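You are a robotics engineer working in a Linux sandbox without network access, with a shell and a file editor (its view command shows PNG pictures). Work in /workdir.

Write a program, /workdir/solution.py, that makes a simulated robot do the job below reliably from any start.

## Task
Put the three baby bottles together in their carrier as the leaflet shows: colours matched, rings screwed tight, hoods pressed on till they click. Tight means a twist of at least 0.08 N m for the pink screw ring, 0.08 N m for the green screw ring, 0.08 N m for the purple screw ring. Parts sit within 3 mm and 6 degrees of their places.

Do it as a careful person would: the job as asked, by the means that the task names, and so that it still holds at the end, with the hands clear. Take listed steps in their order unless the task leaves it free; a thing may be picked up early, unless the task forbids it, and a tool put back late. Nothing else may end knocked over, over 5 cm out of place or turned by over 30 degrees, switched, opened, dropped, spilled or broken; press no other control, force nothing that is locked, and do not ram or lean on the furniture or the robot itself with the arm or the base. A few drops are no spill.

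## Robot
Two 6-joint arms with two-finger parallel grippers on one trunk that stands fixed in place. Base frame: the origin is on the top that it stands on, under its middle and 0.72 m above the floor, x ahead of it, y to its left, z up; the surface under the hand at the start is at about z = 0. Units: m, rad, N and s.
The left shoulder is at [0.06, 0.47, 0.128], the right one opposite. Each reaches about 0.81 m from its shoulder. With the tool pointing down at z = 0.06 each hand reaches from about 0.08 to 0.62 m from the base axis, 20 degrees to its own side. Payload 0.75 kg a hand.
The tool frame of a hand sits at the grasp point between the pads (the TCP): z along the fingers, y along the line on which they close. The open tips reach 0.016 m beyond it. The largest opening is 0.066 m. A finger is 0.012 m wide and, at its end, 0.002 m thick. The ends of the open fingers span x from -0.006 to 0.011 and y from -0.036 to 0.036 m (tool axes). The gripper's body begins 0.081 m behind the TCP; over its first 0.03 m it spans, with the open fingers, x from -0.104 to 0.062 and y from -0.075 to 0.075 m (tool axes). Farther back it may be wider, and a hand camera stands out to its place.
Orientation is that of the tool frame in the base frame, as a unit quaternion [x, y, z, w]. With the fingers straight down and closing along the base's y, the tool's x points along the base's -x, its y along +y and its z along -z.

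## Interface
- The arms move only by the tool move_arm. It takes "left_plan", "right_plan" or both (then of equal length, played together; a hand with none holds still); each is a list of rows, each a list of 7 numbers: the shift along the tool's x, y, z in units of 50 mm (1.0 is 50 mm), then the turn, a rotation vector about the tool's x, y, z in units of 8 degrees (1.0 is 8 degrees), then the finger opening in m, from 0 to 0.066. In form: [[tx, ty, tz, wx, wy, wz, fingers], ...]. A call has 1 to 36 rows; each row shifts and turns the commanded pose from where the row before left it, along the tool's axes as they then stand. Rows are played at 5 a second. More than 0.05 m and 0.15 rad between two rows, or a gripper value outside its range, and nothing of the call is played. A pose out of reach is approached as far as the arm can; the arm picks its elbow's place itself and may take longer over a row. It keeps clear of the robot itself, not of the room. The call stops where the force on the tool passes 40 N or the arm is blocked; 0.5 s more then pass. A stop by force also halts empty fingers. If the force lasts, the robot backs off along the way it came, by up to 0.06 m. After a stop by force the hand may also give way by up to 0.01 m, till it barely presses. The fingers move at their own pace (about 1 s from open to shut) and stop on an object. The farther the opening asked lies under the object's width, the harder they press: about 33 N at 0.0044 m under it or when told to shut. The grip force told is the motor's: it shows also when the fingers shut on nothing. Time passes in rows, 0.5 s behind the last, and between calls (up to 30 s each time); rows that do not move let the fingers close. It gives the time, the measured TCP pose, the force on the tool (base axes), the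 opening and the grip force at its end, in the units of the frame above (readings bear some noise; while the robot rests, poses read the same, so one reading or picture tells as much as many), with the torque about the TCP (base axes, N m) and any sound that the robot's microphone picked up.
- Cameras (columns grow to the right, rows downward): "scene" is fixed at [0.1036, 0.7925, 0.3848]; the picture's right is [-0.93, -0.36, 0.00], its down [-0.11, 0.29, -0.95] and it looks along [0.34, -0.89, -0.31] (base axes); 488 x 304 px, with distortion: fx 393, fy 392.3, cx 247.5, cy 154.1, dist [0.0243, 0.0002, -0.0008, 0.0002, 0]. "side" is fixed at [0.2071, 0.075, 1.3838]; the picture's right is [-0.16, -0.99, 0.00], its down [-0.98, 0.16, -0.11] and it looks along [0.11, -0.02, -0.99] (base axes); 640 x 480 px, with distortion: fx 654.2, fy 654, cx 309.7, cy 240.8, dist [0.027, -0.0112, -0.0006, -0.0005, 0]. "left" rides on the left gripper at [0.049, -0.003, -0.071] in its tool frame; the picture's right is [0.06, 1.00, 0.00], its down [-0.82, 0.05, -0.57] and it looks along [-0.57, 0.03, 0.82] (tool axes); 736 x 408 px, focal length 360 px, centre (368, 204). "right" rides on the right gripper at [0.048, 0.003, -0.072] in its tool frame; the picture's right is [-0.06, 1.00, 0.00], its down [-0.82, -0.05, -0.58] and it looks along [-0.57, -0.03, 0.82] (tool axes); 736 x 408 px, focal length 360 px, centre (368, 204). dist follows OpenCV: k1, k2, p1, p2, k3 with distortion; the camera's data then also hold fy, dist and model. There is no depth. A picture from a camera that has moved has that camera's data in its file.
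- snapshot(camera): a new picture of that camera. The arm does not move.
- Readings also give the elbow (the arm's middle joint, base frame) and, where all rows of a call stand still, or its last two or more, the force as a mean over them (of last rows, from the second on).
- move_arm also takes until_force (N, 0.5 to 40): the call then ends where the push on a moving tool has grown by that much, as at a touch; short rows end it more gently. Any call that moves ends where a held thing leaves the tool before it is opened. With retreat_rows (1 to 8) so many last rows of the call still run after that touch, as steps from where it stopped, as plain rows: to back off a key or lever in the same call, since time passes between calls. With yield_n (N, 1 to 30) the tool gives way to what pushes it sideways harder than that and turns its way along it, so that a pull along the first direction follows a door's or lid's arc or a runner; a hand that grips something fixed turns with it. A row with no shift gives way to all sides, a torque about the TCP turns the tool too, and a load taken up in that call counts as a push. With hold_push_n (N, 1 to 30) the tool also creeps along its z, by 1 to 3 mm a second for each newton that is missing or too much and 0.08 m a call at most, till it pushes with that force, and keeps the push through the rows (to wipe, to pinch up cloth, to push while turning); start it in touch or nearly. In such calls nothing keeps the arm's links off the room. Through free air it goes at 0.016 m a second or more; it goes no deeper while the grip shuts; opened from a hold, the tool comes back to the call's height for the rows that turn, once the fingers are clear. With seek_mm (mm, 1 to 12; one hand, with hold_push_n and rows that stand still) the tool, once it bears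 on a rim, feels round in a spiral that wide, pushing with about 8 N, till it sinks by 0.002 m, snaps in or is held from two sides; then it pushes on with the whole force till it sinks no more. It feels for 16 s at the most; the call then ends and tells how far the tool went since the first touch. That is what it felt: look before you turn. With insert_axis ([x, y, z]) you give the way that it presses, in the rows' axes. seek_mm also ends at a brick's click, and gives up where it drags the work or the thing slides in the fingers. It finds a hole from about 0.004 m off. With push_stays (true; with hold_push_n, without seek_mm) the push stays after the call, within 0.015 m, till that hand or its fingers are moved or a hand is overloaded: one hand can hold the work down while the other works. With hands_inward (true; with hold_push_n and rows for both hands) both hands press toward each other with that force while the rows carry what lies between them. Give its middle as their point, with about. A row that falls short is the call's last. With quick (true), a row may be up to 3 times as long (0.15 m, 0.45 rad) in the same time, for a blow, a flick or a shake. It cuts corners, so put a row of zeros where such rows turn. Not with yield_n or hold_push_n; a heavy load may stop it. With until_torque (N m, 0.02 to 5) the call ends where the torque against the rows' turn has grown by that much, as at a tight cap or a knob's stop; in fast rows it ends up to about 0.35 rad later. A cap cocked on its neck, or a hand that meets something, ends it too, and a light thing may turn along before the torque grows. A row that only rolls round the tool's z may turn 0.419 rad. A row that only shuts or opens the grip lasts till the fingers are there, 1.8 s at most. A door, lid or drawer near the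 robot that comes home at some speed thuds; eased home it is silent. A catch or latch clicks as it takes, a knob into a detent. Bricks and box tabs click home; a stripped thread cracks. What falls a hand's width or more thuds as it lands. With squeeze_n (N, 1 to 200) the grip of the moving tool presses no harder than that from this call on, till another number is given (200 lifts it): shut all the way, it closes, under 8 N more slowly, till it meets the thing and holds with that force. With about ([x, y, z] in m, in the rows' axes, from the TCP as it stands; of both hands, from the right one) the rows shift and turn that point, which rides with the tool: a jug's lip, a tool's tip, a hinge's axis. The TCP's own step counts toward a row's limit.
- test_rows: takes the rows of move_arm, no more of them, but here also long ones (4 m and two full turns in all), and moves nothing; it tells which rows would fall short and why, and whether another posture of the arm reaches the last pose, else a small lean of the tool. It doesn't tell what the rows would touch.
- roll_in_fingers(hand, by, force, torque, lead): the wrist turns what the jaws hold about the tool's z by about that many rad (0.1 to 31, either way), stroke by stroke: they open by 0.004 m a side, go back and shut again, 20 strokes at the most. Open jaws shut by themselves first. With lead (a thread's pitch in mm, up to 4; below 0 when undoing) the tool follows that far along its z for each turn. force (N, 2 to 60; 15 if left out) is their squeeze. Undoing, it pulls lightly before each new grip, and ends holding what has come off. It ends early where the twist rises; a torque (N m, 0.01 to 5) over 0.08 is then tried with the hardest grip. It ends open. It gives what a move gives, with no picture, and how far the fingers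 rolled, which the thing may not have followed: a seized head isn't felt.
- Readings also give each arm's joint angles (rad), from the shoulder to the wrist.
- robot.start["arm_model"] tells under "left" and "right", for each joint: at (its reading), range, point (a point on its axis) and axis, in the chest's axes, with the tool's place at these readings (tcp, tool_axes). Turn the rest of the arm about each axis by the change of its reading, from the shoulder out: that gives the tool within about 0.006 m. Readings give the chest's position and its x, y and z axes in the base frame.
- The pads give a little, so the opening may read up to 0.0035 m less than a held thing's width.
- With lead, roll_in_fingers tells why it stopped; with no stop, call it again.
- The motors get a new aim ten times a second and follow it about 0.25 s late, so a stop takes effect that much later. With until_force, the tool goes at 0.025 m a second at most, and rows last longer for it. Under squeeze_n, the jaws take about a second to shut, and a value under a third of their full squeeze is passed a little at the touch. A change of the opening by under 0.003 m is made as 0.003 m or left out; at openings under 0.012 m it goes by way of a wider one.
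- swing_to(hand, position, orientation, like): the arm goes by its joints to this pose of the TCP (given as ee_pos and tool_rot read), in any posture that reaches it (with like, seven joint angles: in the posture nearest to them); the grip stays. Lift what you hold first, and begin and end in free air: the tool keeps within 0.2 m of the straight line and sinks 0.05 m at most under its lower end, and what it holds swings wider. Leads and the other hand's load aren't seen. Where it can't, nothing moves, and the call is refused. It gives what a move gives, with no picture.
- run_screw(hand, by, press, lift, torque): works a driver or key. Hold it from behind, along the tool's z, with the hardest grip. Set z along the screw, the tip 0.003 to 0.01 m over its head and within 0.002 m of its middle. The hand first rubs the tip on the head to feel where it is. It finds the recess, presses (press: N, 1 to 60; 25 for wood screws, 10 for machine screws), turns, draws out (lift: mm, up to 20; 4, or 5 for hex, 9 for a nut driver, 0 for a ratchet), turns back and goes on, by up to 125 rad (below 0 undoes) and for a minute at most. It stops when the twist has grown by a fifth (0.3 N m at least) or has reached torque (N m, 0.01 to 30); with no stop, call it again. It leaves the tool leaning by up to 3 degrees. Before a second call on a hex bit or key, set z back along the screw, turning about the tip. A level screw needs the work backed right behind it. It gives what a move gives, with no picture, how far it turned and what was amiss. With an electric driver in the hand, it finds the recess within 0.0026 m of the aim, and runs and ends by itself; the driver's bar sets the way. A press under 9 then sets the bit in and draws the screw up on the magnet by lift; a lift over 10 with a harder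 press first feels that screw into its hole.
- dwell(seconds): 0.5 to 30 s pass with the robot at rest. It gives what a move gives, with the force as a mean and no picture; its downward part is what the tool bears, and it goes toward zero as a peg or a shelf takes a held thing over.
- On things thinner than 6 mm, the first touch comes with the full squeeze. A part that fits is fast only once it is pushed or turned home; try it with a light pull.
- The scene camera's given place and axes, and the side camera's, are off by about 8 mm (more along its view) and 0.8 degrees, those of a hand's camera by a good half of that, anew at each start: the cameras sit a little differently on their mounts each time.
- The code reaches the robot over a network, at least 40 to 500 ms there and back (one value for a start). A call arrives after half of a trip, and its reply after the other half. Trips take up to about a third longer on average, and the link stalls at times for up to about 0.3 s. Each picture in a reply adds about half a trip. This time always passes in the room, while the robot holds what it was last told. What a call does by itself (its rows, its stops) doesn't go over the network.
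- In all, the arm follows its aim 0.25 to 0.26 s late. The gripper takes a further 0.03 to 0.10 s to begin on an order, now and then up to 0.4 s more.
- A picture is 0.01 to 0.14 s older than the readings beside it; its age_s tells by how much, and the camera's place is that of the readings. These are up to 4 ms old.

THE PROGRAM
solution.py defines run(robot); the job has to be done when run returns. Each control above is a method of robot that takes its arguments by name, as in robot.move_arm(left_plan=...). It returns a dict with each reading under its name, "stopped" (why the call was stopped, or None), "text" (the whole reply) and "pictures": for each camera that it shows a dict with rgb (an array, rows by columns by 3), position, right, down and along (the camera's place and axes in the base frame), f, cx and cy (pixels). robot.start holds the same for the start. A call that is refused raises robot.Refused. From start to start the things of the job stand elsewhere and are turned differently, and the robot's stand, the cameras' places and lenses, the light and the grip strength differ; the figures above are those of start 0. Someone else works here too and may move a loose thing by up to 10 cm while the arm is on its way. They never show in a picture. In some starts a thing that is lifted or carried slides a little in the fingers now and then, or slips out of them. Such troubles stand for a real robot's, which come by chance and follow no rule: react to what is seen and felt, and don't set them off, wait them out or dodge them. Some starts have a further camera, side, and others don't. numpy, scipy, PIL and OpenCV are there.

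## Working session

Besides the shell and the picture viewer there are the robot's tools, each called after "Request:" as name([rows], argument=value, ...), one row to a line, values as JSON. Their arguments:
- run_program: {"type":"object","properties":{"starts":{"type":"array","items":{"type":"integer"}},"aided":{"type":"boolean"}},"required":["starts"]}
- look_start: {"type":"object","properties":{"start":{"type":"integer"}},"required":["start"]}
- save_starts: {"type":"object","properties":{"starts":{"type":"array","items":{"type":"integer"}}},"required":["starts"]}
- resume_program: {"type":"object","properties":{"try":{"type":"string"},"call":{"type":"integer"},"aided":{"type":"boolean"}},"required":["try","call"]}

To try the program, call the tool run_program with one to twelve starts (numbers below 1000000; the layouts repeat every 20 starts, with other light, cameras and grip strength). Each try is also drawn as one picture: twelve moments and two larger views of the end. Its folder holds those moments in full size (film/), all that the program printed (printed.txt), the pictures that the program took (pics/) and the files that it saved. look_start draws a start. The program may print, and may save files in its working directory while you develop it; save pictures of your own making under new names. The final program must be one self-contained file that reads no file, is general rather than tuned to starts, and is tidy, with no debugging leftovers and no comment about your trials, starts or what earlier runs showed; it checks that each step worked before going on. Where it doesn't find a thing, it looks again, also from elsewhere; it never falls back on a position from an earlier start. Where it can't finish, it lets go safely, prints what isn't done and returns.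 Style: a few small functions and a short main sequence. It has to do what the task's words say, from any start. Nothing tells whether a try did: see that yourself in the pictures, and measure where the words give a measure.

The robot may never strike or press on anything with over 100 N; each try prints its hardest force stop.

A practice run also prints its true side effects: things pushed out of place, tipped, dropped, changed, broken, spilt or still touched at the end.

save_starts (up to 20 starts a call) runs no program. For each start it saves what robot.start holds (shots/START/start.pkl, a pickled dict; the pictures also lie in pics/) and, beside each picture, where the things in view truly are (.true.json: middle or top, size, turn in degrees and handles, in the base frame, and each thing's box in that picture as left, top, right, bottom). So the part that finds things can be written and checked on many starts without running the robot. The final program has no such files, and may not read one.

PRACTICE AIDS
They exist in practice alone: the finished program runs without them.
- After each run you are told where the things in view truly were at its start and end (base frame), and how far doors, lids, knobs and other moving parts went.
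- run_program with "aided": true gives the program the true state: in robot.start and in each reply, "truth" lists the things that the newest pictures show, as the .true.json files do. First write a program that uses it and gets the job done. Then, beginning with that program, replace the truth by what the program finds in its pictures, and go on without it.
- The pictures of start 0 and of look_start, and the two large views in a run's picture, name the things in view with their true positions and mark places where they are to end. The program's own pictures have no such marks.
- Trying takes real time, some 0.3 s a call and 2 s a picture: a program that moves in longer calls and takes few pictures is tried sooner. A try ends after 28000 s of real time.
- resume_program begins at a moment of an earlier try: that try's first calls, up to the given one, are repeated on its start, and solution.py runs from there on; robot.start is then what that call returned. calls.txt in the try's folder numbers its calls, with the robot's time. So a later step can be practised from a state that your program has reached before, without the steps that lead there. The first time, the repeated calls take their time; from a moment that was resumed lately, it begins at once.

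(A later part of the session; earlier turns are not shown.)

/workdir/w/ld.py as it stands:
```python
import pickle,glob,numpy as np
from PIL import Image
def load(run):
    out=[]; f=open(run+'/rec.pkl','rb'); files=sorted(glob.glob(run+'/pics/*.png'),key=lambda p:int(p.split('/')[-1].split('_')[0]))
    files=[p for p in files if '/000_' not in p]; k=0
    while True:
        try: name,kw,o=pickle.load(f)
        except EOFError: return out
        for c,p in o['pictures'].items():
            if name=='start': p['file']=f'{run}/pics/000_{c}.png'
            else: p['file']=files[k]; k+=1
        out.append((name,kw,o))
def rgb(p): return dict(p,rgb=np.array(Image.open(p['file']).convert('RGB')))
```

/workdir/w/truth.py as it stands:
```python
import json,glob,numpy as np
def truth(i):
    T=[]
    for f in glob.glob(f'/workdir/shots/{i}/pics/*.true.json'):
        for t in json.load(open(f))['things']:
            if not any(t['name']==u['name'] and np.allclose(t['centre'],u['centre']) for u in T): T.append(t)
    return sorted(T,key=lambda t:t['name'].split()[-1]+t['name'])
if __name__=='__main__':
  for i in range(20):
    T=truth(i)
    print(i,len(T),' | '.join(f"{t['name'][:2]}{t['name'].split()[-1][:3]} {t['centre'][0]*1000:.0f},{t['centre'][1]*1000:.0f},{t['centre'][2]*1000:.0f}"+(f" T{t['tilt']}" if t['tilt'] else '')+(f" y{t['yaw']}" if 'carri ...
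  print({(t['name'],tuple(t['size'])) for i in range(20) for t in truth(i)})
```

```bash
cd /workdir/w; cat src/50_plan.py src/60_skills.py x1.py rec.py build.sh
```

```text
# ---------------------------------------------------------------- the bench and room to move

@dataclass
class Handling:
    """How one kind of part is gripped and where it ends."""
    grip_height: float  # of the fingertips, over the part's foot
    squeeze: float
    seat: float  # of the part's foot, over the socket's floor
    mouth: float  # how far over its seat the part first meets a guiding edge
    push: float


HANDLING = {
    "bottle": Handling(0.066, 20, 0, 0.028, 8),
    "valve": Handling(0.0175, 20, 0.104 - 0.0116, 0.0116, 8),
    "teat": Handling(0.009, 6, 0.107, 0.011, 2),
    "ring": Handling(0.008, 15, 0.092, 0.018, 3),
    "hood": Handling(0.014, 15, 0.109, 0.008, 3),
}
FINGERTIP = np.array([0.0026, 0, 0.0157])
TILTS = (0, 6, 12, 18, 24, 30, -8, -16)
HEADINGS = np.radians(np.arange(0, 360, 15))


def hand_points(opening):
    """Sample points on the fingers, the gripper's body and its camera, in the tool frame."""
    fingers = [(x, side * (opening / 2 + y), FINGERTIP[2] - back)
               for back in np.arange(0, 0.1, 0.011) for x in np.linspace(-0.004 - 0.33 * back, 0.009 + 0.18 * back, 3)
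               for y in (0.1 * back, 0.003 + 0.44 * back) for side in (1, -1)]
    body = itertools.product(np.linspace(-0.104, 0.062, 8), np.linspace(-0.075, 0.075, 7), (-0.081, -0.125))
    camera = itertools.product((0.035, 0.07), (-0.022, 0, 0.022), (-0.058,))
    return np.array([*fingers, *body, *camera])


def hull_points(shape):
    angles = np.linspace(0, 2 * np.pi, 10, endpoint=False)
    return np.array([(shape.radius * np.cos(a), shape.radius * np.sin(a), h) for a in angles for h in np.linspace(0, shape.height, 3)])


def cylinder_gap(points, radius, height):
    side, top = np.hypot(points[..., 0], points[..., 1]) - radius, points[..., 2] - height
    return np.hypot(np.maximum(side, 0), np.maximum(top, 0)) + np.minimum(np.maximum(side, top), 0)


def grip_on(kind, tilt):
    """The tool's pose in a part's frame when it grips the part, tilted by so many degrees."""
    R = spin(1, -np.radians(tilt)) @ FINGERS_DOWN
    return Pose(UP * HANDLING[kind].grip_height - R @ FINGERTIP, R)


def headed(pose, heading):
    """The same place and axis, turned about that axis."""
    return Pose(pose.p, swing(UP, pose.axis) @ spin(2, heading))


def backed(tool, distance, aside=0.0):
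    return tool.shifted(tool.R @ [aside, 0, -distance])


def stand_off(kind):
    """How far the open fingers draw back to be clear of a part."""
    return SHAPES[kind].height - HANDLING[kind].grip_height + 0.014


class Bench:
    """Both arms and all that is known about the things before them."""

    def __init__(self, robot):
        self.robot = robot
        self.arms = [Arm(robot, side) for side in ("left", "right")]
        self.carrier = None
        self.stacks = {}
        self.loose = []
        self.floor = MAT_TOP + SHAPES["bottle"].height
        self.busy = None

    @property
    def things(self):
        return self.loose + [thing for stack in self.stacks.values() for thing in stack]

    def others(self, thing):
        return [other for other in self.things if other is not thing]

    def clearance(self, tools, local, ignore=()):
        """For each tool pose, the gap between these points and all things, the leaflet and the robot's feet."""
        points = np.array([tool.apply(local) for tool in tools])
        gaps = [cylinder_gap(points, 0.05, 1)]
        gaps += [cylinder_gap(points - arm.shoulder * [1, 1, 0], *size) for arm in self.arms for size in ((0.11, 0.03), (0.08, 0.18))]
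        if self.carrier is not None:
            gaps.append((self.carrier[0] + 0.19 - points[..., 0]) * np.cos(0.5) + points[..., 2] * np.sin(0.5))
        near = np.array([tool.p for tool in tools])
        for thing in self.things:
            if thing not in ignore and np.linalg.norm(near - thing.middle, axis=1).min() < 0.28:
                gaps.append(cylinder_gap(thing.pose.inverse().apply(points), thing.shape.radius, thing.shape.height))
        return np.min(gaps, axis=(0, 2))

    def headroom(self, arm, path):
        """For joint poses in free air, the gap between the hand with its load and everything else."""
        local = hand_points(arm.opening)
        if arm.held:
            local = np.vstack([local, arm.held.hold.apply(hull_points(arm.held.shape))])
        tools = [arm.tool_at(q) for q in path]
        return np.minimum(self.clearance(tools, local), [tool.apply(local)[:, 2].min() - self.floor for tool in tools])

    def route(self, arm, goal):
        """Joint waypoints to goal: straight if there is room, else with the shoulder raised as far as needed."""
        start, raised = arm.joints, np.array([0, -1, 0, 0, 0, 0])
        ends, end_gaps = np.array([arm.tool_at(q).p for q in (start, goal)]), self.headroom(arm, [start, goal])
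        best = (-np.inf, None)
        for first, last in sorted(itertools.product((0, 0.06, 0.14, 0.25, 0.4, 0.6), repeat=2), key=sum):
            corners = [start, start + raised * first, goal + raised * last, goal]
            path = [a + (b - a) * t for a, b in zip(corners, corners[1:]) for t in np.linspace(0, 1, 2 + int(abs(b - a)[:5].max() / 0.04 + abs(b - a)[5] / 0.2))]
            from_ends = np.linalg.norm(np.array([arm.tool_at(q).p for q in path])[:, None] - ends, axis=2)
            spare = (self.headroom(arm, path) - np.minimum((end_gaps + 0.25 * from_ends).min(1), 0.03)).min()
            if spare > best[0]:
                best = (spare, [q for q, lift in zip(corners[1:3], (first, last)) if lift for _ in range(2)] + [goal])
            if spare > -0.002:
                break
        if best[0] < -0.015:
            raise Trouble(f"the {arm.side} hand has no free way to {np.round(ends[1], 3)}")
        return best[1]

    def park(self, arm):
        point = arm.shoulder + [0.2, 0, 0.16]
        arm.glide(self.route(arm, arm.solve(Pose(point, arm.attitude(point)))), 0.035)

    def travel(self, arm, goal):
        """Move one arm through free air, with the other one out of its way."""
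        if self.busy is not arm:
            self.park(self.arms[arm is self.arms[0]])
            self.busy = arm
        arm.glide(self.route(arm, goal), 0.025 if arm.held else 0.035)

    def grip_cost(self, arm, thing, tool, rise):
        """How awkward it is to grip or leave thing with this tool pose and carry it rise upward; inf if impossible."""
        tools = [tool, tool.shifted(UP * rise), backed(tool, stand_off(thing.kind))]
        joints = [arm.solve(each) for each in tools]
        if any(q is None or q[2] < 0.42 or q[4] < 0.35 or abs(q[5]) > 2.7 for q in joints):
            return np.inf
        local = hand_points(WIDE_OPEN)
        gap, over_floor = self.clearance(tools, local, [thing, *self.stack_under(thing)]).min(), tool.apply(local)[:, 2].min()
        if gap < 0.004 or over_floor < 0.003:
            return np.inf
        stretch = max(0.7 - min(q[2] for q in joints), 0)
        return 100 * max(0.02 - gap, 0) + 100 * max(0.01 - over_floor, 0) + 3 * stretch + 0.15 * abs(joints[0][5]) + 0.3 * abs(joints[0][3])

    def stack_under(self, thing):
        return [part for stack in self.stacks.values() for part in stack
                if np.linalg.norm((stack[0].pose.p - thing.pose.p)[:2]) < 0.02]

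    def best_heading(self, arm, thing, hold, rise):
        """The cheapest turn of thing about its axis when the tool holds it like this: (cost, tool pose)."""
        tools = [headed(thing.pose, heading) @ hold for heading in HEADINGS]
        return min(((self.grip_cost(arm, thing, tool, rise), tool) for tool in tools), key=lambda option: option[0])

    def rise_over(self, thing):
        """How far over its place thing is carried, to pass over what it is put onto."""
        tops = [part.point(part.shape.height)[2] for part in self.stack_under(thing) if part is not thing]
        return max([thing.pose.p[2] + 0.015, *tops]) + 0.012 - thing.pose.p[2]

    def best_carry(self, thing, place, arms):
        """The cheapest way for one arm to take thing to place: (cost, arm, tilt)."""
        goal, options = replace(thing, pose=place), [(np.inf, None, 0)]
        for arm, tilt in itertools.product(arms, TILTS):
            cost = (tilt / 18) ** 2
            for end in (goal, thing):
                if cost < min(option[0] for option in options):
                    cost += self.best_heading(arm, end, grip_on(thing.kind, tilt), self.rise_over(end))[0]
            options.append((cost, arm, tilt))
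        return min(options, key=lambda option: option[0])

    def free_places(self, thing):
        """Places on the mat before the carrier with room for thing, roomiest first."""
        places = [np.array([self.carrier[0] - ahead, y, MAT_TOP]) for ahead in (0.09, 0.115, 0.14) for y in np.arange(-0.12, 0.121, 0.02)]
        room = [min(np.linalg.norm((place - other.middle)[:2]) - other.shape.radius for other in self.others(thing)) for place in places]
        order = np.argsort([abs(place[1]) * 0.3 - min(gap, 0.09) for place, gap in zip(places, room)])
        return [upright(places[k]) for k in order if room[k] > thing.shape.radius + 0.012]

    def next_carry(self, thing, place):
        """Arm, tilt and place of the next carry: straight to place, or to where the other arm can take over."""
        cost, arm, tilt = self.best_carry(thing, place, self.arms)
        best = (cost, arm, tilt, place)
        if cost > RELAY_COST:
            home, taker = thing.pose, min(self.arms, key=lambda arm: np.linalg.norm(arm.shoulder - place.p))
            for relay in self.free_places(thing)[:6]:
                cost, arm, tilt = self.best_carry(thing, relay, self.arms)
                thing.pose = relay
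                cost += RELAY_COST + self.best_carry(thing, place, [taker])[0]
                thing.pose = home
                best = min(best, (cost, arm, tilt, relay), key=lambda option: option[0])
        if best[0] == np.inf:
            raise Trouble(f"no hand can take the {thing.name} to its place")
        return best

    def seat(self, kind, colour):
        return upright(self.stacks[colour][0].pose.p + UP * HANDLING[kind].seat)


RELAY_COST = 2.5

# ---------------------------------------------------------------- finding things

PARTS = [(kind, colour) for kind in ("bottle", "ring", "hood") for colour in COLOURS] + [("valve", "blue"), ("teat", "amber")] * 3
SURVEY_SPOTS = [(0.08, 0.25), (-0.03, 0.3), (-0.19, 0.27), (-0.19, 0.05)]  # ahead of the carrier and toward the arm


def look_from(bench, arm, point, *viewing):
    """A list with the picture of point from that viewpoint; empty if the arm cannot get there."""
    q = viewpoint(arm, point, *viewing)
    if q is None or bench.headroom(arm, [q])[0] < 0.005:
        return []
    bench.travel(arm, q)
    return [arm.look()]


def learn_arms(bench):
    """Find the carrier, and calibrate both arms on it. Returns the pictures taken."""
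    for arm, aside in itertools.product(bench.arms, (0, 0.12, -0.12)):
        views = look_from(bench, arm, np.array([0.38, aside, 0.03]), 0.42, 20, 0, 0, 20)
        score, place = find_carrier(views[0]) if views else (0, None)
        if score > 0.4:
            break
    else:
        raise Trouble("the carrier is not to be seen")
    bench.carrier = place
    around = []
    for arm in bench.arms:
        side = np.sign(arm.shoulder[1])
        for distance, tilt, roll, lean in CALIBRATION_LOOKS:
            views += look_from(bench, arm, np.r_[place[:2], 0.04], distance, tilt, roll * side, lean * side)
        around += look_around(bench, arm)
    on_fingers = [finger_edges([view for view in views + around if view.arm is arm]) for arm in bench.arms]
    for _ in range(2):
        on_sockets = [match for match in (socket_edges(view, place) for view in views) if match]
        place, residual = calibrate(bench.arms, place, on_sockets, on_fingers)
        for view in views + around:
            view.relocate()
    print("calibrated", len(views), len(on_sockets), residual, mm(place), [mm(a.calibration) for a in bench.arms])  # dbg
    if residual > 1 or min(sum(match[0].arm is arm for match in on_sockets) for arm in bench.arms) < 4:
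        raise Trouble("the pictures of the carrier do not agree")
    bench.carrier = place
    bench.stacks = {socket.colour: [socket] for socket in carrier_sockets(place)}
    return views + around


def look_around(bench, arm, roll=0):
    side = np.sign(arm.shoulder[1])
    return [view for ahead, aside in SURVEY_SPOTS
            for view in look_from(bench, arm, np.r_[bench.carrier[:2] + [ahead, side * aside], 0.02], 0.38, -12, roll, 0, 24)]


def take_stock(bench, views):
    """List the loose parts anew from these pictures. Returns those that should be there but were not seen."""
    placed = [part for stack in bench.stacks.values() for part in stack]
    wanted = list(PARTS)
    for part in placed:
        if part.kind != "socket":
            wanted.remove((part.kind, part.colour))
    candidates = [candidate for part in sorted(set(wanted)) for candidate in search(views, *part, wanted.count(part), placed)]
    bench.loose = []
    for score, thing in sorted(candidates, key=lambda candidate: -candidate[0]):
        apart = all(np.linalg.norm((thing.middle - other.middle)[:2]) > 0.03 for other in bench.things)
        if score > 0.6 and apart and (thing.kind, thing.colour) in wanted:
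            wanted.remove((thing.kind, thing.colour))
            bench.loose.append(thing)
            print("found", thing.name, round(score, 2), mm(thing.middle), deg(thing.pose.axis))  # dbg
    bench.floor = MAT_TOP
    keep("stock", bench, None, views)  # dbg
    return wanted


def look_again(bench):
    return take_stock(bench, [view for arm in bench.arms for view in look_around(bench, arm)])


def look_closely(bench, arm, tool):
    """A picture from this tool pose, as a list; empty if the hand does not fit there."""
    q = arm.solve(tool)
    if q is None or bench.headroom(arm, [q])[0] < 0.004:
        return []
    bench.travel(arm, q)
    return [arm.look()]


def side_look(bench, arm, tool):
    """A picture that shows what lies before the fingers at tool more from the side."""
    for back, aside in ((0.03, 0.06), (0.06, 0.06), (0.06, 0.03), (0.08, 0)):
        views = look_closely(bench, arm, backed(tool, back, aside))
        if views:
            return views
    return []


def locate(bench, thing, views, spread=(0.006, 0.006, 0.004, 0.15, 0.15, 0.01)):
    """Refit thing to the pictures; whether they show it there."""
    before = thing.pose
    if angle_between(thing.pose.axis, UP) < 0.12:
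        thing.pose = upright(thing.pose.p)
    fit(views, [thing], bench.others(thing), spread, 16, 8)
    score = agreement(views, thing, bench.others(thing), 2)
    print("  locate", thing.name, round(score, 2), mm(thing.pose.p), "moved", mm(thing.pose.p - before.p), deg(thing.pose.axis))  # dbg
    keep("locate", bench, thing, views)  # dbg
    if score < 0.55:
        thing.pose = before
    return score >= 0.55


# ---------------------------------------------------------------- picking and placing

def check_hold(bench, arm):
    """Measure how the held thing sits in the fingers."""
    thing, view = arm.held, arm.look()
    thing.pose = view.tool @ thing.hold
    fit([view], [thing], (), (0.003, 0.001, 0.004, 0.04, 0.12, 0.01), 20, 24, view.tool @ upright(FINGERTIP))
    score = agreement([view], thing, (), 2.5)
    hold = view.tool.inverse() @ thing.pose
    print("  hold", thing.name, round(score, 2), mm(arm.opening), mm(hold.p - thing.hold.p), deg(hold.axis, thing.hold.axis))  # dbg
    keep("hold", bench, thing, [view])  # dbg
    if score < 0.4:
        raise Trouble(f"the {thing.name} is not in the {arm.side} hand")
    thing.hold = hold


def pick(bench, arm, thing, tilt):
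    grip = grip_on(thing.kind, tilt)
    rise = bench.rise_over(thing)
    tool = bench.best_heading(arm, thing, grip, rise)[1]
    turned = thing.pose.R.T @ tool.R
    views = side_look(bench, arm, backed(tool, stand_off(thing.kind)))
    if views and locate(bench, thing, views):
        tool = bench.best_heading(arm, thing, grip, rise)[1]
        views += look_closely(bench, arm, backed(tool, stand_off(thing.kind)))
    if not (views and locate(bench, thing, views)):
        raise Trouble(f"the {thing.name} is not where it was")
    part = tool @ grip.inverse()
    thing.pose = Pose(thing.pose.p, swing(part.axis, thing.pose.axis) @ part.R)
    tool = thing.pose @ grip
    arm.glide(arm.line(backed(tool, 0.005)), 0.015)
    arm.glide(arm.line(tool), 0.01)
    arm.trim(FINGERTIP, tool.apply(FINGERTIP), 0.0008)
    print("  at grip", mm(tool.inverse().apply(arm.tool.apply(FINGERTIP)) - FINGERTIP), deg(tool.axis, arm.tool.axis))  # dbg
    thing.hold = arm.tool.inverse() @ thing.pose
    thing.hold.p[1] = 0
    arm.set_grip(0, HANDLING[thing.kind].squeeze)
    print("  gripped", mm(arm.opening), arm.reply[f"{arm.side}_grip_force"])  # dbg
    arm.held = thing
    bench.loose.remove(thing)
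    arm.glide(arm.line(arm.tool.shifted(UP * rise)), 0.015)
    check_hold(bench, arm)


def carried_to(arm, tool, foot):
    """The pose nearest to tool in which the held thing stands upright with its foot there."""
    part = tool @ arm.held.hold
    return Pose(foot, swing(part.axis, UP) @ part.R) @ arm.held.hold.inverse()


def put(bench, arm, place, mouth, force):
    thing = arm.held
    thing.pose = place
    rise = bench.rise_over(thing)
    cost, tool = bench.best_heading(arm, thing, thing.hold.inverse(), rise)
    bench.travel(arm, arm.solve(tool.shifted(UP * rise)))
    check_hold(bench, arm)
    for height in (mouth + 0.006, mouth + 0.002):
        arm.glide(arm.line(carried_to(arm, tool, place.p + UP * height)), 0.012)
    arm.trim(thing.hold.p, place.p)
    print("  over mouth", mm(arm.tool.apply(thing.hold.p) - place.p), deg((arm.tool @ thing.hold).axis))  # dbg
    descend(arm, arm.tool.apply(thing.hold.p)[2] - place.p[2])
    print("  down", mm(arm.tool.apply(thing.hold.p) - place.p), deg((arm.tool @ thing.hold).axis), arm.reply[f"{arm.side}_contact_force"])  # dbg
    for k in range(2):
        arm.push(force / 2, 3)
        print("  pushed", mm(arm.tool.apply(thing.hold.p) - place.p), deg((arm.tool @ thing.hold).axis), arm.reply[f"{arm.side}_contact_force"])  # dbg
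    arm.relax()
    thing.pose = arm.tool @ thing.hold
    print("  relaxed", mm(thing.pose.p - place.p), deg(thing.pose.axis), arm.reply[f"{arm.side}_contact_force"])  # dbg
    return let_go(bench, arm, thing)


def descend(arm, depth, pace=0.004):
    """Lower the aim straight down, keeping the joints' present leads."""
    lead = arm.aim - arm.joints
    arm.play([q + lead for q in arm.line(arm.tool.shifted(-UP * depth), pace)] + [arm.line(arm.tool.shifted(-UP * depth))[-1] + lead])


def let_go(bench, arm, thing):
    """Open the fingers, draw back and look at thing."""
    arm.set_grip(WIDE_OPEN)
    arm.held = thing.hold = None
    bench.loose.append(thing)
    tool = backed(arm.tool, stand_off(thing.kind))
    arm.glide(arm.line(tool), 0.015)
    views = [arm.look()] + side_look(bench, arm, tool)
    return locate(bench, thing, views, (0.004, 0.004, 0.005, 0.1, 0.1, 0.01))


def fit_part(bench, thing, colour):
    place, handling = bench.seat(thing.kind, colour), HANDLING[thing.kind]
    for _ in range(3):
        cost, arm, tilt, goal = bench.next_carry(thing, place)
        print("CARRY", thing.name, "to", colour, arm.side, tilt, round(cost, 1), "direct" if goal is place else mm(goal.p))  # dbg
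        pick(bench, arm, thing, tilt)
        put(bench, arm, goal, *((handling.mouth, handling.push) if goal is place else (0, 2)))
        if goal is place:
            print("  PLACED", mm(thing.pose.p - place.p), deg(thing.pose.axis))  # dbg
            bench.loose.remove(thing)
            bench.stacks[colour].append(thing)
            return

def run(robot):
    robot=_Rec(robot); bench=Bench(robot)
    try:
        print(take_stock(bench,learn_arms(bench)))
        for kind in ('bottle','valve','teat'):
            for colour in COLOURS[::-1]:
                place=bench.seat(kind,colour)
                thing=min((t for t in bench.loose if t.kind==kind and t.colour in (colour,'blue','amber')),key=lambda t:np.linalg.norm(t.pose.p-place.p))
                keep('step',bench); fit_part(bench,thing,colour)
        keep('step',bench)
    except Exception: print(traceback.format_exc())

import pickle as _pk, builtins as _b, time, re, traceback
np.set_printoptions(precision=2, suppress=True, linewidth=200)
_N=[0]
class _Rec:
    def __init__(s,robot):
        s._r=robot; s.Refused=robot.Refused; s.start=robot.start; s._f=open('rec.pkl','wb'); s._put('start',{},robot.start)
    def _put(s,name,kw,o):
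        o=dict(o); o['pictures']={c:{k:v for k,v in p.items() if k!='rgb'} for c,p in o.get('pictures',{}).items()}
        _pk.dump((name,kw,o),s._f); s._f.flush()
        extra=[l for l in o.get('text','').split('\n') if not re.match(r'(time_s|left[_ ]|right[_ ]|chest)',l)]
        if name not in ('start','snapshot') and extra: print('   TEXT',name,' | '.join(extra)[:400])
    def __getattr__(s,name):
        fn=getattr(s._r,name)
        def call(**kw):
            o=fn(**kw); _N[0]+=1; s._put(name,kw,o); return o
        return call
_LOGF=open('log.txt','w'); _STF=open('state.pkl','wb')
def print(*a,**k): _b.print(f'[{_N[0]}]',*a,file=_LOGF,flush=True,**k)
def mm(v): return (np.array(v)*1000).round(1)
def deg(a,b=UP): return round(float(np.degrees(angle_between(a,b))),1)
def tup(t): return (t.kind,t.colour,t.pose.p,t.pose.R,None if t.hold is None else (t.hold.p,t.hold.R))
def keep(tag,bench,thing=None,views=()):
    _pk.dump(dict(tag=tag,call=_N[0],thing=thing and tup(thing),loose=[tup(t) for t in bench.loose],stacks={c:[tup(t) for t in s] for c,s in bench.stacks.items()},carrier=bench.carrier,
      arms=[dict(calibration=a.calibration,lags=a.lags,aim=a.aim,aim_known=a.aim_known,grip=a.grip,given=(a.given_mount.p,a.given_mount.R),shoulder=a.shoulder,held=a.held and tup(a.held)) for a in bench.arms],busy=bench.busy and bench.busy.side,views=[v.call for v in views]),_STF); _STF.flush()
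#!/bin/bash
# dev build: src + recorder + given experiment file ; no argument: final build
cd /workdir
if [ -z "$1" ]; then cat w/src/*.py | grep -v '# dbg$' > solution.py; else (cat w/src/*.py w/rec.py; cat "$@") > solution.py; fi
cat w/src/*.py | grep -v '# dbg$' > w/lib.py
python3 -m py_compile solution.py
```

Request:
run_program(starts=[0])

```text
start 0: the program ran to its end; ended at 477 s after 341 calls; force stops 0; side effects: none; picture: runs/010_start0/film.png
truly, at the start (base frame, m): pink baby bottle middle [0.378, 0.329, 0.06], turned 96.0 degrees; air valve middle [0.29, 0.102, 0.021], turned -95.0 degrees; rubber teat middle [0.188, -0.073, 0.025], turned 162.0 degrees; green baby bottle middle [0.508, 0.31, 0.06], turned -66.0 degrees; air valve middle [0.134, 0.166, 0.013], turned -31.0 degrees; rubber teat middle [0.175, 0.008, 0.021], turned -76.0 degrees; purple baby bottle middle [0.381, 0.196, 0.06], turned 102.0 degrees; air valve middle [0.22, 0.273, 0.021], turned -133.0 degrees; rubber teat middle [0.221, 0.103, 0.029], turned 169.0 degrees; pink screw ring middle [0.5, -0.215, 0.02], turned -94.0 degrees; pink bottle hood middle [0.479, -0.33, 0.031], turned -77.0 degrees; green screw ring middle [0.4, -0.215, 0.02], turned -92.0 degrees; green bottle hood middle [0.389, -0.331, 0.031], turned -48.0 degrees; purple screw ring middle [0.298, -0.266, 0.02], turned -25.0 degrees; purple bottle hood middle [0.189, -0.183, 0.028], turned -33.0 degrees; bottle carrier middle [0.385, -0.01, 0.026], turned -90.0 degrees
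truly, at the end (base frame, m): pink baby bottle middle [0.384, 0.079, 0.068], turned 50.0 degrees; air valve middle [0.385, -0.099, 0.122], turned -80.0 degrees; rubber teat middle [0.385, -0.099, 0.144], turned 55.0 degrees; green baby bottle middle [0.385, -0.01, 0.068], turned -109.0 degrees; air valve middle [0.386, -0.01, 0.122], turned -15.0 degrees; rubber teat middle [0.314, 0.163, 0.019], turned -137.0 degrees; purple baby bottle middle [0.385, -0.098, 0.068], turned 71.0 degrees; air valve middle [0.384, 0.079, 0.122], turned -132.0 degrees; rubber teat middle [0.387, -0.01, 0.144], turned 160.0 degrees; pink screw ring middle [0.5, -0.215, 0.02], turned -94.0 degrees; pink bottle hood middle [0.479, -0.33, 0.031], turned -77.0 degrees; green screw ring middle [0.4, -0.215, 0.02], turned -92.0 degrees; green bottle hood middle [0.389, -0.331, 0.031], turned -48.0 degrees; purple screw ring middle [0.298, -0.266, 0.02], turned -25.0 degrees; purple bottle hood middle [0.189, -0.183, 0.028], turned -33.0 degrees; bottle carrier middle [0.385, -0.01, 0.026], turned -90.0 degrees
```

```bash
cd /workdir; cat runs/010_start0/log.txt
```

```text
[58] calibrated 19 19 0.29890409366389886 [ 386.2  -12.2 6279.9] [array([  4.7,   1.8,  -0.5, -34.3, -38. , -42.2,  -2.6,   1.7,   3. ,   1.5,   4.8,  -3.5,   5.3,  -7.2,   0.3,   2.4,  -2.9]), array([-19.8,  -3.6,  -1.6,  37.9,  27.4,  19.7,   2.6,  -1.7,   1.3,   0.1,   6.7,  -0.7,   1.7,   4.7,  -3.1,  -0.9,   2.2])]
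[58] found green hood 0.94 [ 388.7 -333.7   30.3] 0.9
[58] found pink ring 0.93 [ 499.9 -217.2   18.6] 0.6
[58] found green ring 0.92 [ 400.  -216.5   19.3] 0.8
[58] found pink hood 0.92 [ 479.  -333.    29.7] 1.0
[58] found amber teat 0.89 [176.5   6.7  21.5] 0.1
[58] found purple bottle 0.89 [383.6 194.4  59.7] 0.2
[58] found purple ring 0.87 [ 297.6 -267.6   19.7] 0.1
[58] found green bottle 0.85 [511.8 307.8  58.9] 0.0
[58] found blue valve 0.84 [136.9 164.8  13.4] 0.0
[58] found blue valve 0.83 [222.6 271.8  20.2] 1.1
[58] found amber teat 0.81 [189.5 -74.1  25.9] 14.3
[58] found blue valve 0.81 [291.6  99.6  21.1] 0.2
[58] found purple hood 0.76 [ 189.9 -184.9   29.1] 14.0
[58] found amber teat 0.75 [222.5 101.8  28.4] 0.3
[58] found pink bottle 0.74 [380.9 327.4  59.6] 0.6
[58] []
[58] CARRY purple bottle to purple left 0 2.6 [296.2   0.    8. ]
[61]   locate purple bottle 0.9 [383.7 193.7   8.2] moved [ 0.2 -0.7  0.6] 0.4
[63]   locate purple bottle 0.93 [383.6 193.6   8.6] moved [-0.1 -0.   0.4] 0.2
[65]   at grip [-0.4 -0.5  0.2] 0.2
[66]   gripped 51.0 17.3
[68]   hold purple bottle 0.93 51.0 [ 0.5  0.1 -0.3] 0.0
[70]   hold purple bottle 0.75 51.0 [ 0.1  0.  -0. ] 0.1
[78]   over mouth [ 0.3 -0.9  0.6] 0.2
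[79]   down [ 0.1 -0.7  0.6] 0.2 [-1.4, 0.2, 2.7]
[80]   pushed [-0.2  0.3  0.5] 0.3 [-1.7, 3.6, 3.5]
[81]   pushed [-0.2  0.3  0.5] 0.3 [-1.3, 2.8, 5.3]
[82]   relaxed [-0.6  0.3  2.6] 0.4 [-6.8, 13.5, -2.7]
[87]   locate purple bottle 0.92 [295.2   0.8   8.3] moved [-0.5  0.6 -2.3] 0.3
[87] CARRY purple bottle to purple right 0 0.0 direct
[90]   locate purple bottle 0.91 [295.4   1.3   8.6] moved [0.2 0.4 0.4] 0.2
[92]   locate purple bottle 0.95 [295.2   1.2   8.7] moved [-0.2 -0.1  0.1] 0.1
[94]   at grip [0.4 0.6 1.9] 0.2
[95]   gripped 51.0 18.1
[97]   hold purple bottle 0.86 51.0 [-0.4 -0.7 -0.6] 0.5
[99]   hold purple bottle 0.84 51.0 [ 0.   0.1 -0. ] 0.1
[102]   over mouth [ 0.1 -0.4 29. ] 0.2
[103]   down [0.6 0.8 9.2] 0.9 [1.5, 1.5, 3.5]
[104]   pushed [-0.3 -0.3  5.3] 0.6 [2.2, 2.6, 2.9]
[105]   pushed [-2.2 -1.2  0.9] 0.1 [-0.8, -2.2, 3.5]
[106]   relaxed [-2.1 -1.2  1. ] 0.2 [3.4, 3.7, 1.2]
[111]   locate purple bottle 0.92 [ 384.8 -100.6   16.4] moved [ 0.9  0.8 -0.6] 0.3
[111]   PLACED [-1.1 -0.4  0.4] 0.3
[111] CARRY green bottle to green left 12 0.5 direct
[114]   locate green bottle 0.87 [511.6 307.    7.8] moved [-0.2 -0.9  0.9] 0.5
[116]   locate green bottle 0.84 [511.5 307.1   8.1] moved [-0.1  0.1  0.3] 0.0
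[118]   at grip [ 0.6 -0.  -0.5] 0.1
[119]   gripped 50.3 17.5
[121]   hold green bottle 0.64 50.3 [-0.6  0.1 -1. ] 0.3
[123]   hold green bottle 0.88 50.3 [-0.5  0.2  0.1] 0.3
[128]   over mouth [-0.1  0.5 26.6] 0.3
[129]   down [ 1.  -0.9  7.2] 0.5 [8.1, -10.8, 1.7]
[130]   pushed [-1.2  2.1  4.4] 0.4 [-0.7, 1.2, 0.3]
[131]   pushed [-2.5  3.3  0.9] 0.8 [-4.8, 8.0, -0.1]
[132]   relaxed [-2.7  3.8  1. ] 0.9 [-4.0, 6.0, -3.2]
[137]   locate green bottle 0.92 [386.4 -12.   15.9] moved [ 2.9 -3.6 -1.1] 0.4
[137]   PLACED [ 0.2  0.2 -0.1] 0.4
[137] CARRY pink bottle to pink left 0 0.1 direct
[139]   locate pink bottle 0.84 [381.5 326.9   8.6] moved [ 1.  -0.9  1.1] 0.3
[141]   locate pink bottle 0.89 [381.6 326.7   8.8] moved [ 0.1 -0.2  0.2] 0.1
[143]   at grip [-0.1 -0.1  0.6] 0.3
[144]   gripped 50.5 17.1
[146]   hold pink bottle 0.76 50.5 [-2.   0.2 -2. ] 0.6
[148]   hold pink bottle 0.91 50.5 [0.2 0.1 0. ] 0.2
[156]   over mouth [ 1.1 -1.2 31.8] 0.5
[157]   down [ 2.1 -3.4 10.7] 1.5 [-0.6, 1.5, 2.8]
[158]   pushed [ 1.3 -2.4  5.3] 1.3 [1.4, -1.4, 3.4]
[159]   pushed [-0.4 -0.5  0.1] 0.5 [-1.3, 2.6, 4.0]
[160]   relaxed [-0.5 -0.1  0.6] 0.4 [-6.3, 8.0, -4.1]
[165]   locate pink bottle 0.95 [386.2  75.9  15.7] moved [ 0.2  0.2 -1. ] 0.2
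[165]   PLACED [-0.3  0.1 -0.3] 0.2
[165] CARRY blue valve to purple right 18 1.4 direct
[168]   locate blue valve 0.91 [291.6 100.9   8.5] moved [-0.   1.3  0.1] 0.1
[170]   locate blue valve 0.89 [291.9 100.5   8.5] moved [ 0.3 -0.4  0. ] 0.2
[173]   at grip [0.8 0.4 0.6] 0.2
[174]   gripped 12.7 18.8
[176]   hold blue valve 0.83 12.7 [ 1.4  0.1 -0.4] 0.3
[178]   hold blue valve 0.76 12.7 [ 0.1  0.  -0.1] 0.1
[186]   over mouth [ 0.6  0.5 12.7] 0.4
[187]   down [1.2 0.8 5.4] 1.0 [5.3, 4.9, 1.9]
[188]   pushed [-1.2 -2.7  2. ] 0.5 [1.6, -0.2, 1.5]
[189]   pushed [-2.1 -2.8  1.1] 0.3 [4.9, 4.6, 8.3]
[190]   relaxed [-2.3 -2.9  1.7] 0.4 [1.6, 2.3, -0.1]
[195]   locate blue valve 0.92 [ 385.4 -101.1  109.3] moved [ 1.8  2.1 -0.8] 0.1
[195]   PLACED [-0.5 -0.9  0.9] 0.1
[195] CARRY blue valve to green left 12 0.7 direct
[198]   locate blue valve 0.89 [136.4 164.9   1.4] moved [-0.5  0.1  0.7] 0.2
[200]   locate blue valve 0.91 [135.9 165.3   1.8] moved [-0.5  0.5  0.4] 0.2
[208]   at grip [ 0.  -0.7  1.5] 0.2
[209]   gripped 12.7 19.4
[211]   hold blue valve 0.86 12.7 [-1.   0.   0.3] 0.3
[213]   hold blue valve 0.88 12.7 [ 0.1  0.  -0.1] 0.0
[221]   over mouth [ 0.5  0.8 11.2] 0.4
[222]   down [ 2.1 -1.5  5. ] 0.4 [9.5, -14.4, 3.8]
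[223]   pushed [-0.5 -0.3 -0.1] 0.3 [3.1, -5.0, 0.9]
[224]   pushed [-1.   0.9 -0. ] 0.4 [-3.1, 7.2, -0.6]
[225]   relaxed [-0.9  1.3  0.8] 0.5 [-2.6, 4.2, -1.2]
[230]   locate blue valve 0.94 [386.7 -12.3 108.5] moved [ 1.3 -1.3 -0.7] 0.3
[230]   PLACED [ 0.5 -0.   0.1] 0.3
[230] CARRY blue valve to pink left 0 0.0 direct
[232]   locate blue valve 0.88 [223.2 271.5   9.7] moved [ 0.6 -0.5  2.2] 0.2
[234]   locate blue valve 0.92 [222.8 271.6  10.1] moved [-0.4  0.1  0.4] 0.1
[236]   at grip [-0.3 -0.  -0.1] 0.3
[237]   gripped 12.7 18.2
[239]   hold blue valve 0.87 12.7 [-1.3  0.  -1. ] 0.1
[241]   hold blue valve 0.87 12.7 [ 0.  -0.  -0.1] 0.1
[249]   over mouth [-0.8  0.8 13. ] 0.2
[250]   down [ 0.5 -1.2  6.5] 0.5 [6.8, -7.4, 3.2]
[251]   pushed [-1.6  0.7  0.7] 0.1 [0.0, 0.2, 0.2]
[252]   pushed [-1.3  0.7  0.4] 0.2 [-2.6, 3.9, 3.2]
[253]   relaxed [-1.5  1.   0.4] 0.2 [-1.2, 0.5, -0.1]
[258]   locate blue valve 0.94 [385.8  76.4 109. ] moved [ 0.7 -0.3  0.2] 0.2
[258]   PLACED [-0.7  0.6  0.6] 0.2
[258] CARRY amber teat to purple right 6 0.5 direct
[261]   locate amber teat 0.77 [194.2 -73.7   6.1] moved [-0.4 -0.1  0. ] 14.8
[263]   locate amber teat 0.85 [194.4 -73.6   6. ] moved [ 0.2  0.2 -0. ] 15.1
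[269]   at grip [-0.8  0.4  2.6] 0.1
[270]   gripped 24.1 4.3
[272]   hold amber teat 0.47 24.0 [-0.2  1.4  0. ] 1.0
[274]   hold amber teat 0.46 24.0 [-0.   0.1  0.2] 0.1
[282]   over mouth [ 0.7  0.9 11.1] 0.2
[283]   down [1.8 2.9 8.7] 1.4 [4.2, 4.9, 11.9]
[284]   pushed [1.8 3.4 8.6] 1.6 [3.8, 4.0, 12.4]
[285]   pushed [-0.5  0.5 -0.9] 0.0 [0.6, -0.2, 3.9]
[286]   relaxed [-0.3 -0.1 -0.6] 0.1 [-2.3, -2.4, -1.4]
[291]   locate amber teat 0.96 [ 385.7 -101.6  123.1] moved [ 0.1 -1.2  0.6] 0.2
[291]   PLACED [-0.2 -1.3  0.1] 0.2
[291] CARRY amber teat to green right 12 0.5 direct
[293]   locate amber teat 0.89 [222.6 102.9   9.1] moved [0.2 1.2 1.2] 0.4
[295]   locate amber teat 0.94 [222.7 102.    9.6] moved [ 0.  -0.9  0.6] 0.3
[299]   at grip [-0.1  0.3  0.2] 0.3
[300]   gripped 24.0 4.1
[302]   hold amber teat 0.46 24.0 [-0.5 -2.7 -0.1] 3.0
[304]   hold amber teat 0.5 24.0 [ 0.  -0.   0.1] 0.4
[306]   over mouth [ 0.3 -0.  14.5] 0.1
[307]   down [0.5 1.6 9.4] 1.3 [8.4, 10.7, 7.9]
[308]   pushed [-1.1  1.3  8.4] 1.1 [3.1, 5.7, 1.8]
[309]   pushed [-1.3  1.4  7.9] 1.2 [7.0, 9.0, 8.0]
[310]   relaxed [-1.5  0.8  8.2] 1.0 [-1.6, -1.4, -0.9]
[315]   locate amber teat 0.97 [388.7 -11.7 122.5] moved [ 3.9 -0.3 -8.7] 0.5
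[315]   PLACED [ 2.4  0.5 -0.5] 0.5
[315] CARRY amber teat to pink left 0 0.0 direct
[318]   locate amber teat 0.94 [176.    6.9   0.8] moved [-0.4  0.1 -0.2] 0.4
[320]   locate amber teat 0.93 [176.    6.6   0.6] moved [-0.  -0.2 -0.3] 0.4
[324]   at grip [ 0.7 -0.1  0.2] 0.4
[325]   gripped 23.6 4.7
[327]   hold amber teat 0.68 23.4 [-8.  -0.  24.8] 0.2
[329]   hold amber teat 0.65 23.4 [ 0.1 -0.   0.3] 0.1
[332]   over mouth [ 0.   0.1 12.3] 0.2
[333]   down [-0.5  0.1 -1.8] 0.5 [4.9, -4.3, 4.4]
[334]   pushed [-1.1  0.5 -5. ] 0.8 [6.1, -6.2, 3.0]
[335]   pushed [-1.3  0.7 -6.9] 0.8 [6.0, -6.0, 3.7]
[336]   relaxed [-2.5  1.9 -6.4] 1.2 [-7.4, 6.9, -3.4]
[341]   locate amber teat 0.0 [385.7  76.5 120.3] moved [ 1.7 -1.1  3.7] 0.4
[341]   PLACED [-2.5  1.9 -6.4] 1.2
```

View /workdir/runs/010_start0/film.png

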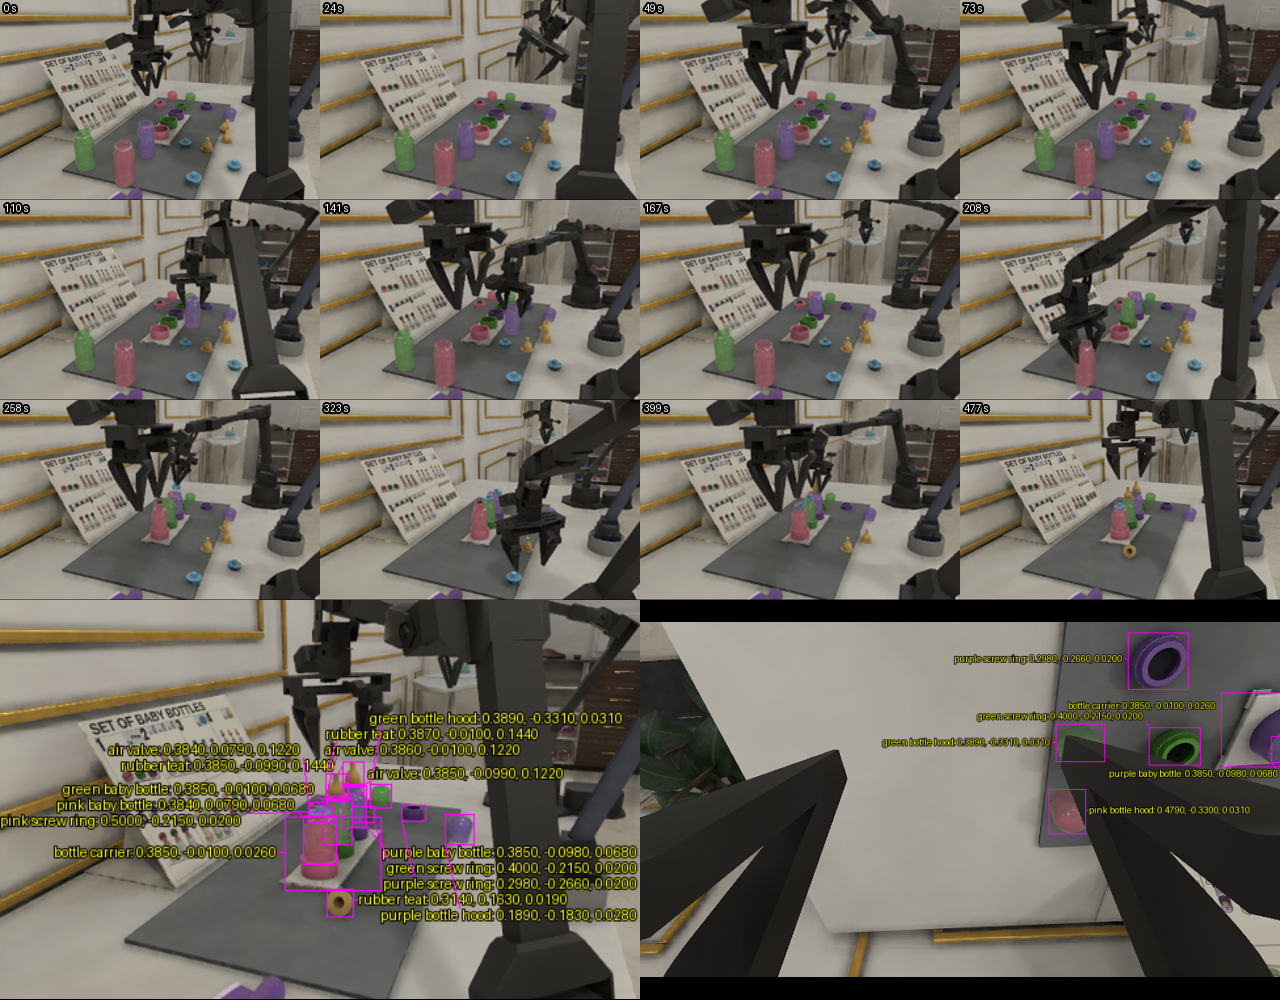

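```bash
cd /workdir/w; cat ov.py off.py; python3 ov.py ../runs/010_start0 272 302 320 327 329 341 2>&1 | tail
```

```text
# ov.py RUN call call ... : overlays of kept states
from off import *
r=Run(sys.argv[1]); ims=[]
for c in map(int,sys.argv[2:]):
    th,V,oth=r.at(c)
    for v in V: ims.append(label(draw(v,[th],oth,1,(150,0,590,408)),f'{c}:{v.call}'))
show(ims,4)
import sys; sys.path.insert(0,'/workdir/w')
from lib import *
import lib, time
from ld import load,rgb
from truth import truth
np.set_printoptions(precision=4,suppress=True,linewidth=200)
class Fake:
    def __init__(s,start): s.start=start
    def snapshot(s,camera): return {'pictures':{camera:rgb(s.next['pictures'][camera])}}
def views_of(run,calib=None):
    R=load(run); f=Fake(R[0][2]); arms=[Arm(f,'left'),Arm(f,'right')]; V=[]
    if calib is not None:
        for a,c in zip(arms,calib): a.calibration=c.copy()
    for k,(name,kw,o) in enumerate(R[1:]):
        if name=='snapshot':
            a=arms[kw['camera']=='right']; f.next=o; v=a.look(); v.file=o['pictures'][kw['camera']]['file']; v.call=k+1; V.append(v)
        else:
            for a in arms: a.read(o)
    return arms,V
def draw(view,things,others=(),scale=1,box=None):
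    im=np.clip(view.image*255/np.percentile(view.image,99.5),0,255).astype(np.uint8)
    x0,y0,x1,y1=box or (0,0,*view.size)
    im=cv2.resize(im[y0:y1,x0:x1],None,fx=scale,fy=scale,interpolation=cv2.INTER_CUBIC)
    for t in things:
        for p in view.visible_contour(t,[o for o in (*others,*things) if o is not t])[1]:
            u=np.round((p-[x0,y0]+.5)*scale-.5).astype(int)
            if 0<=u[0]<im.shape[1] and 0<=u[1]<im.shape[0]: cv2.circle(im,tuple(map(int,u)),0 if scale<3 else 1,(255,255,0),-1)
    return im
def crop(view,things,others=(),half=60,size=300,marks=True):
    c=np.round(view.project(np.mean([t.middle for t in things],0))).astype(int); c=np.clip(c,half,view.size-half)
    return cv2.resize(draw(view,things if marks else [],others,max(1,round(size/2/half)),(c[0]-half,c[1]-half,c[0]+half,c[1]+half)),(size,size),interpolation=cv2.INTER_AREA)
def show(ims,cols):
    h=max(i.shape[0] for i in ims); w=max(i.shape[1] for i in ims); M=np.zeros((h*((len(ims)+cols-1)//cols),w*cols,3),np.uint8)
    for k,i in enumerate(ims): M[k//cols*h:k//cols*h+i.shape[0],k%cols*w:k%cols*w+i.shape[1]]=i
    cv2.imwrite('/workdir/w/a.png',M[...,::-1])
import pickle
def states(run):
    f=open(run+'/state.pkl','rb'); out=[]
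    while True:
        try: out.append(pickle.load(f))
        except EOFError: return out
def untup(t): return Thing(t[0],t[1],Pose(t[2],t[3]),None if t[4] is None else Pose(*t[4]))
class Run:
    def __init__(s,run):
        import glob
        s.dir=run if '/' in run else glob.glob(f'/workdir/runs/{run}')[0]; s.R=load(s.dir); s.S=states(s.dir); s.f=Fake(s.R[0][2]); s.arms=[Arm(s.f,'left'),Arm(s.f,'right')]
        for a,d in zip(s.arms,s.S[-1]['arms']): a.calibration=d['calibration'].copy(); a.given_mount=Pose(*d['given']); a.shoulder=d['shoulder']
    def view(s,call):
        name,kw,o=s.R[call]; a=s.arms[kw['camera']=='right']
        a.read(next(r[2] for r in s.R[call::-1] if r[0]!='snapshot')); s.f.next=o; v=a.look(); v.call=call; return v
    def case(s,st):
        th=untup(st['thing']) if st['thing'] else None
        oth=[untup(t) for t in st['loose']+[u for k in st['stacks'].values() for u in k] if th is None or not np.allclose(t[2],th.pose.p)]
        return th,[s.view(c) for c in st['views']],oth
    def at(s,call): return s.case([st for st in s.S if st['call']==call and st['views']][-1])
def label(im,t): cv2.putText(im,str(t),(3,14),0,.5,(255,255,255),1); return im
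```

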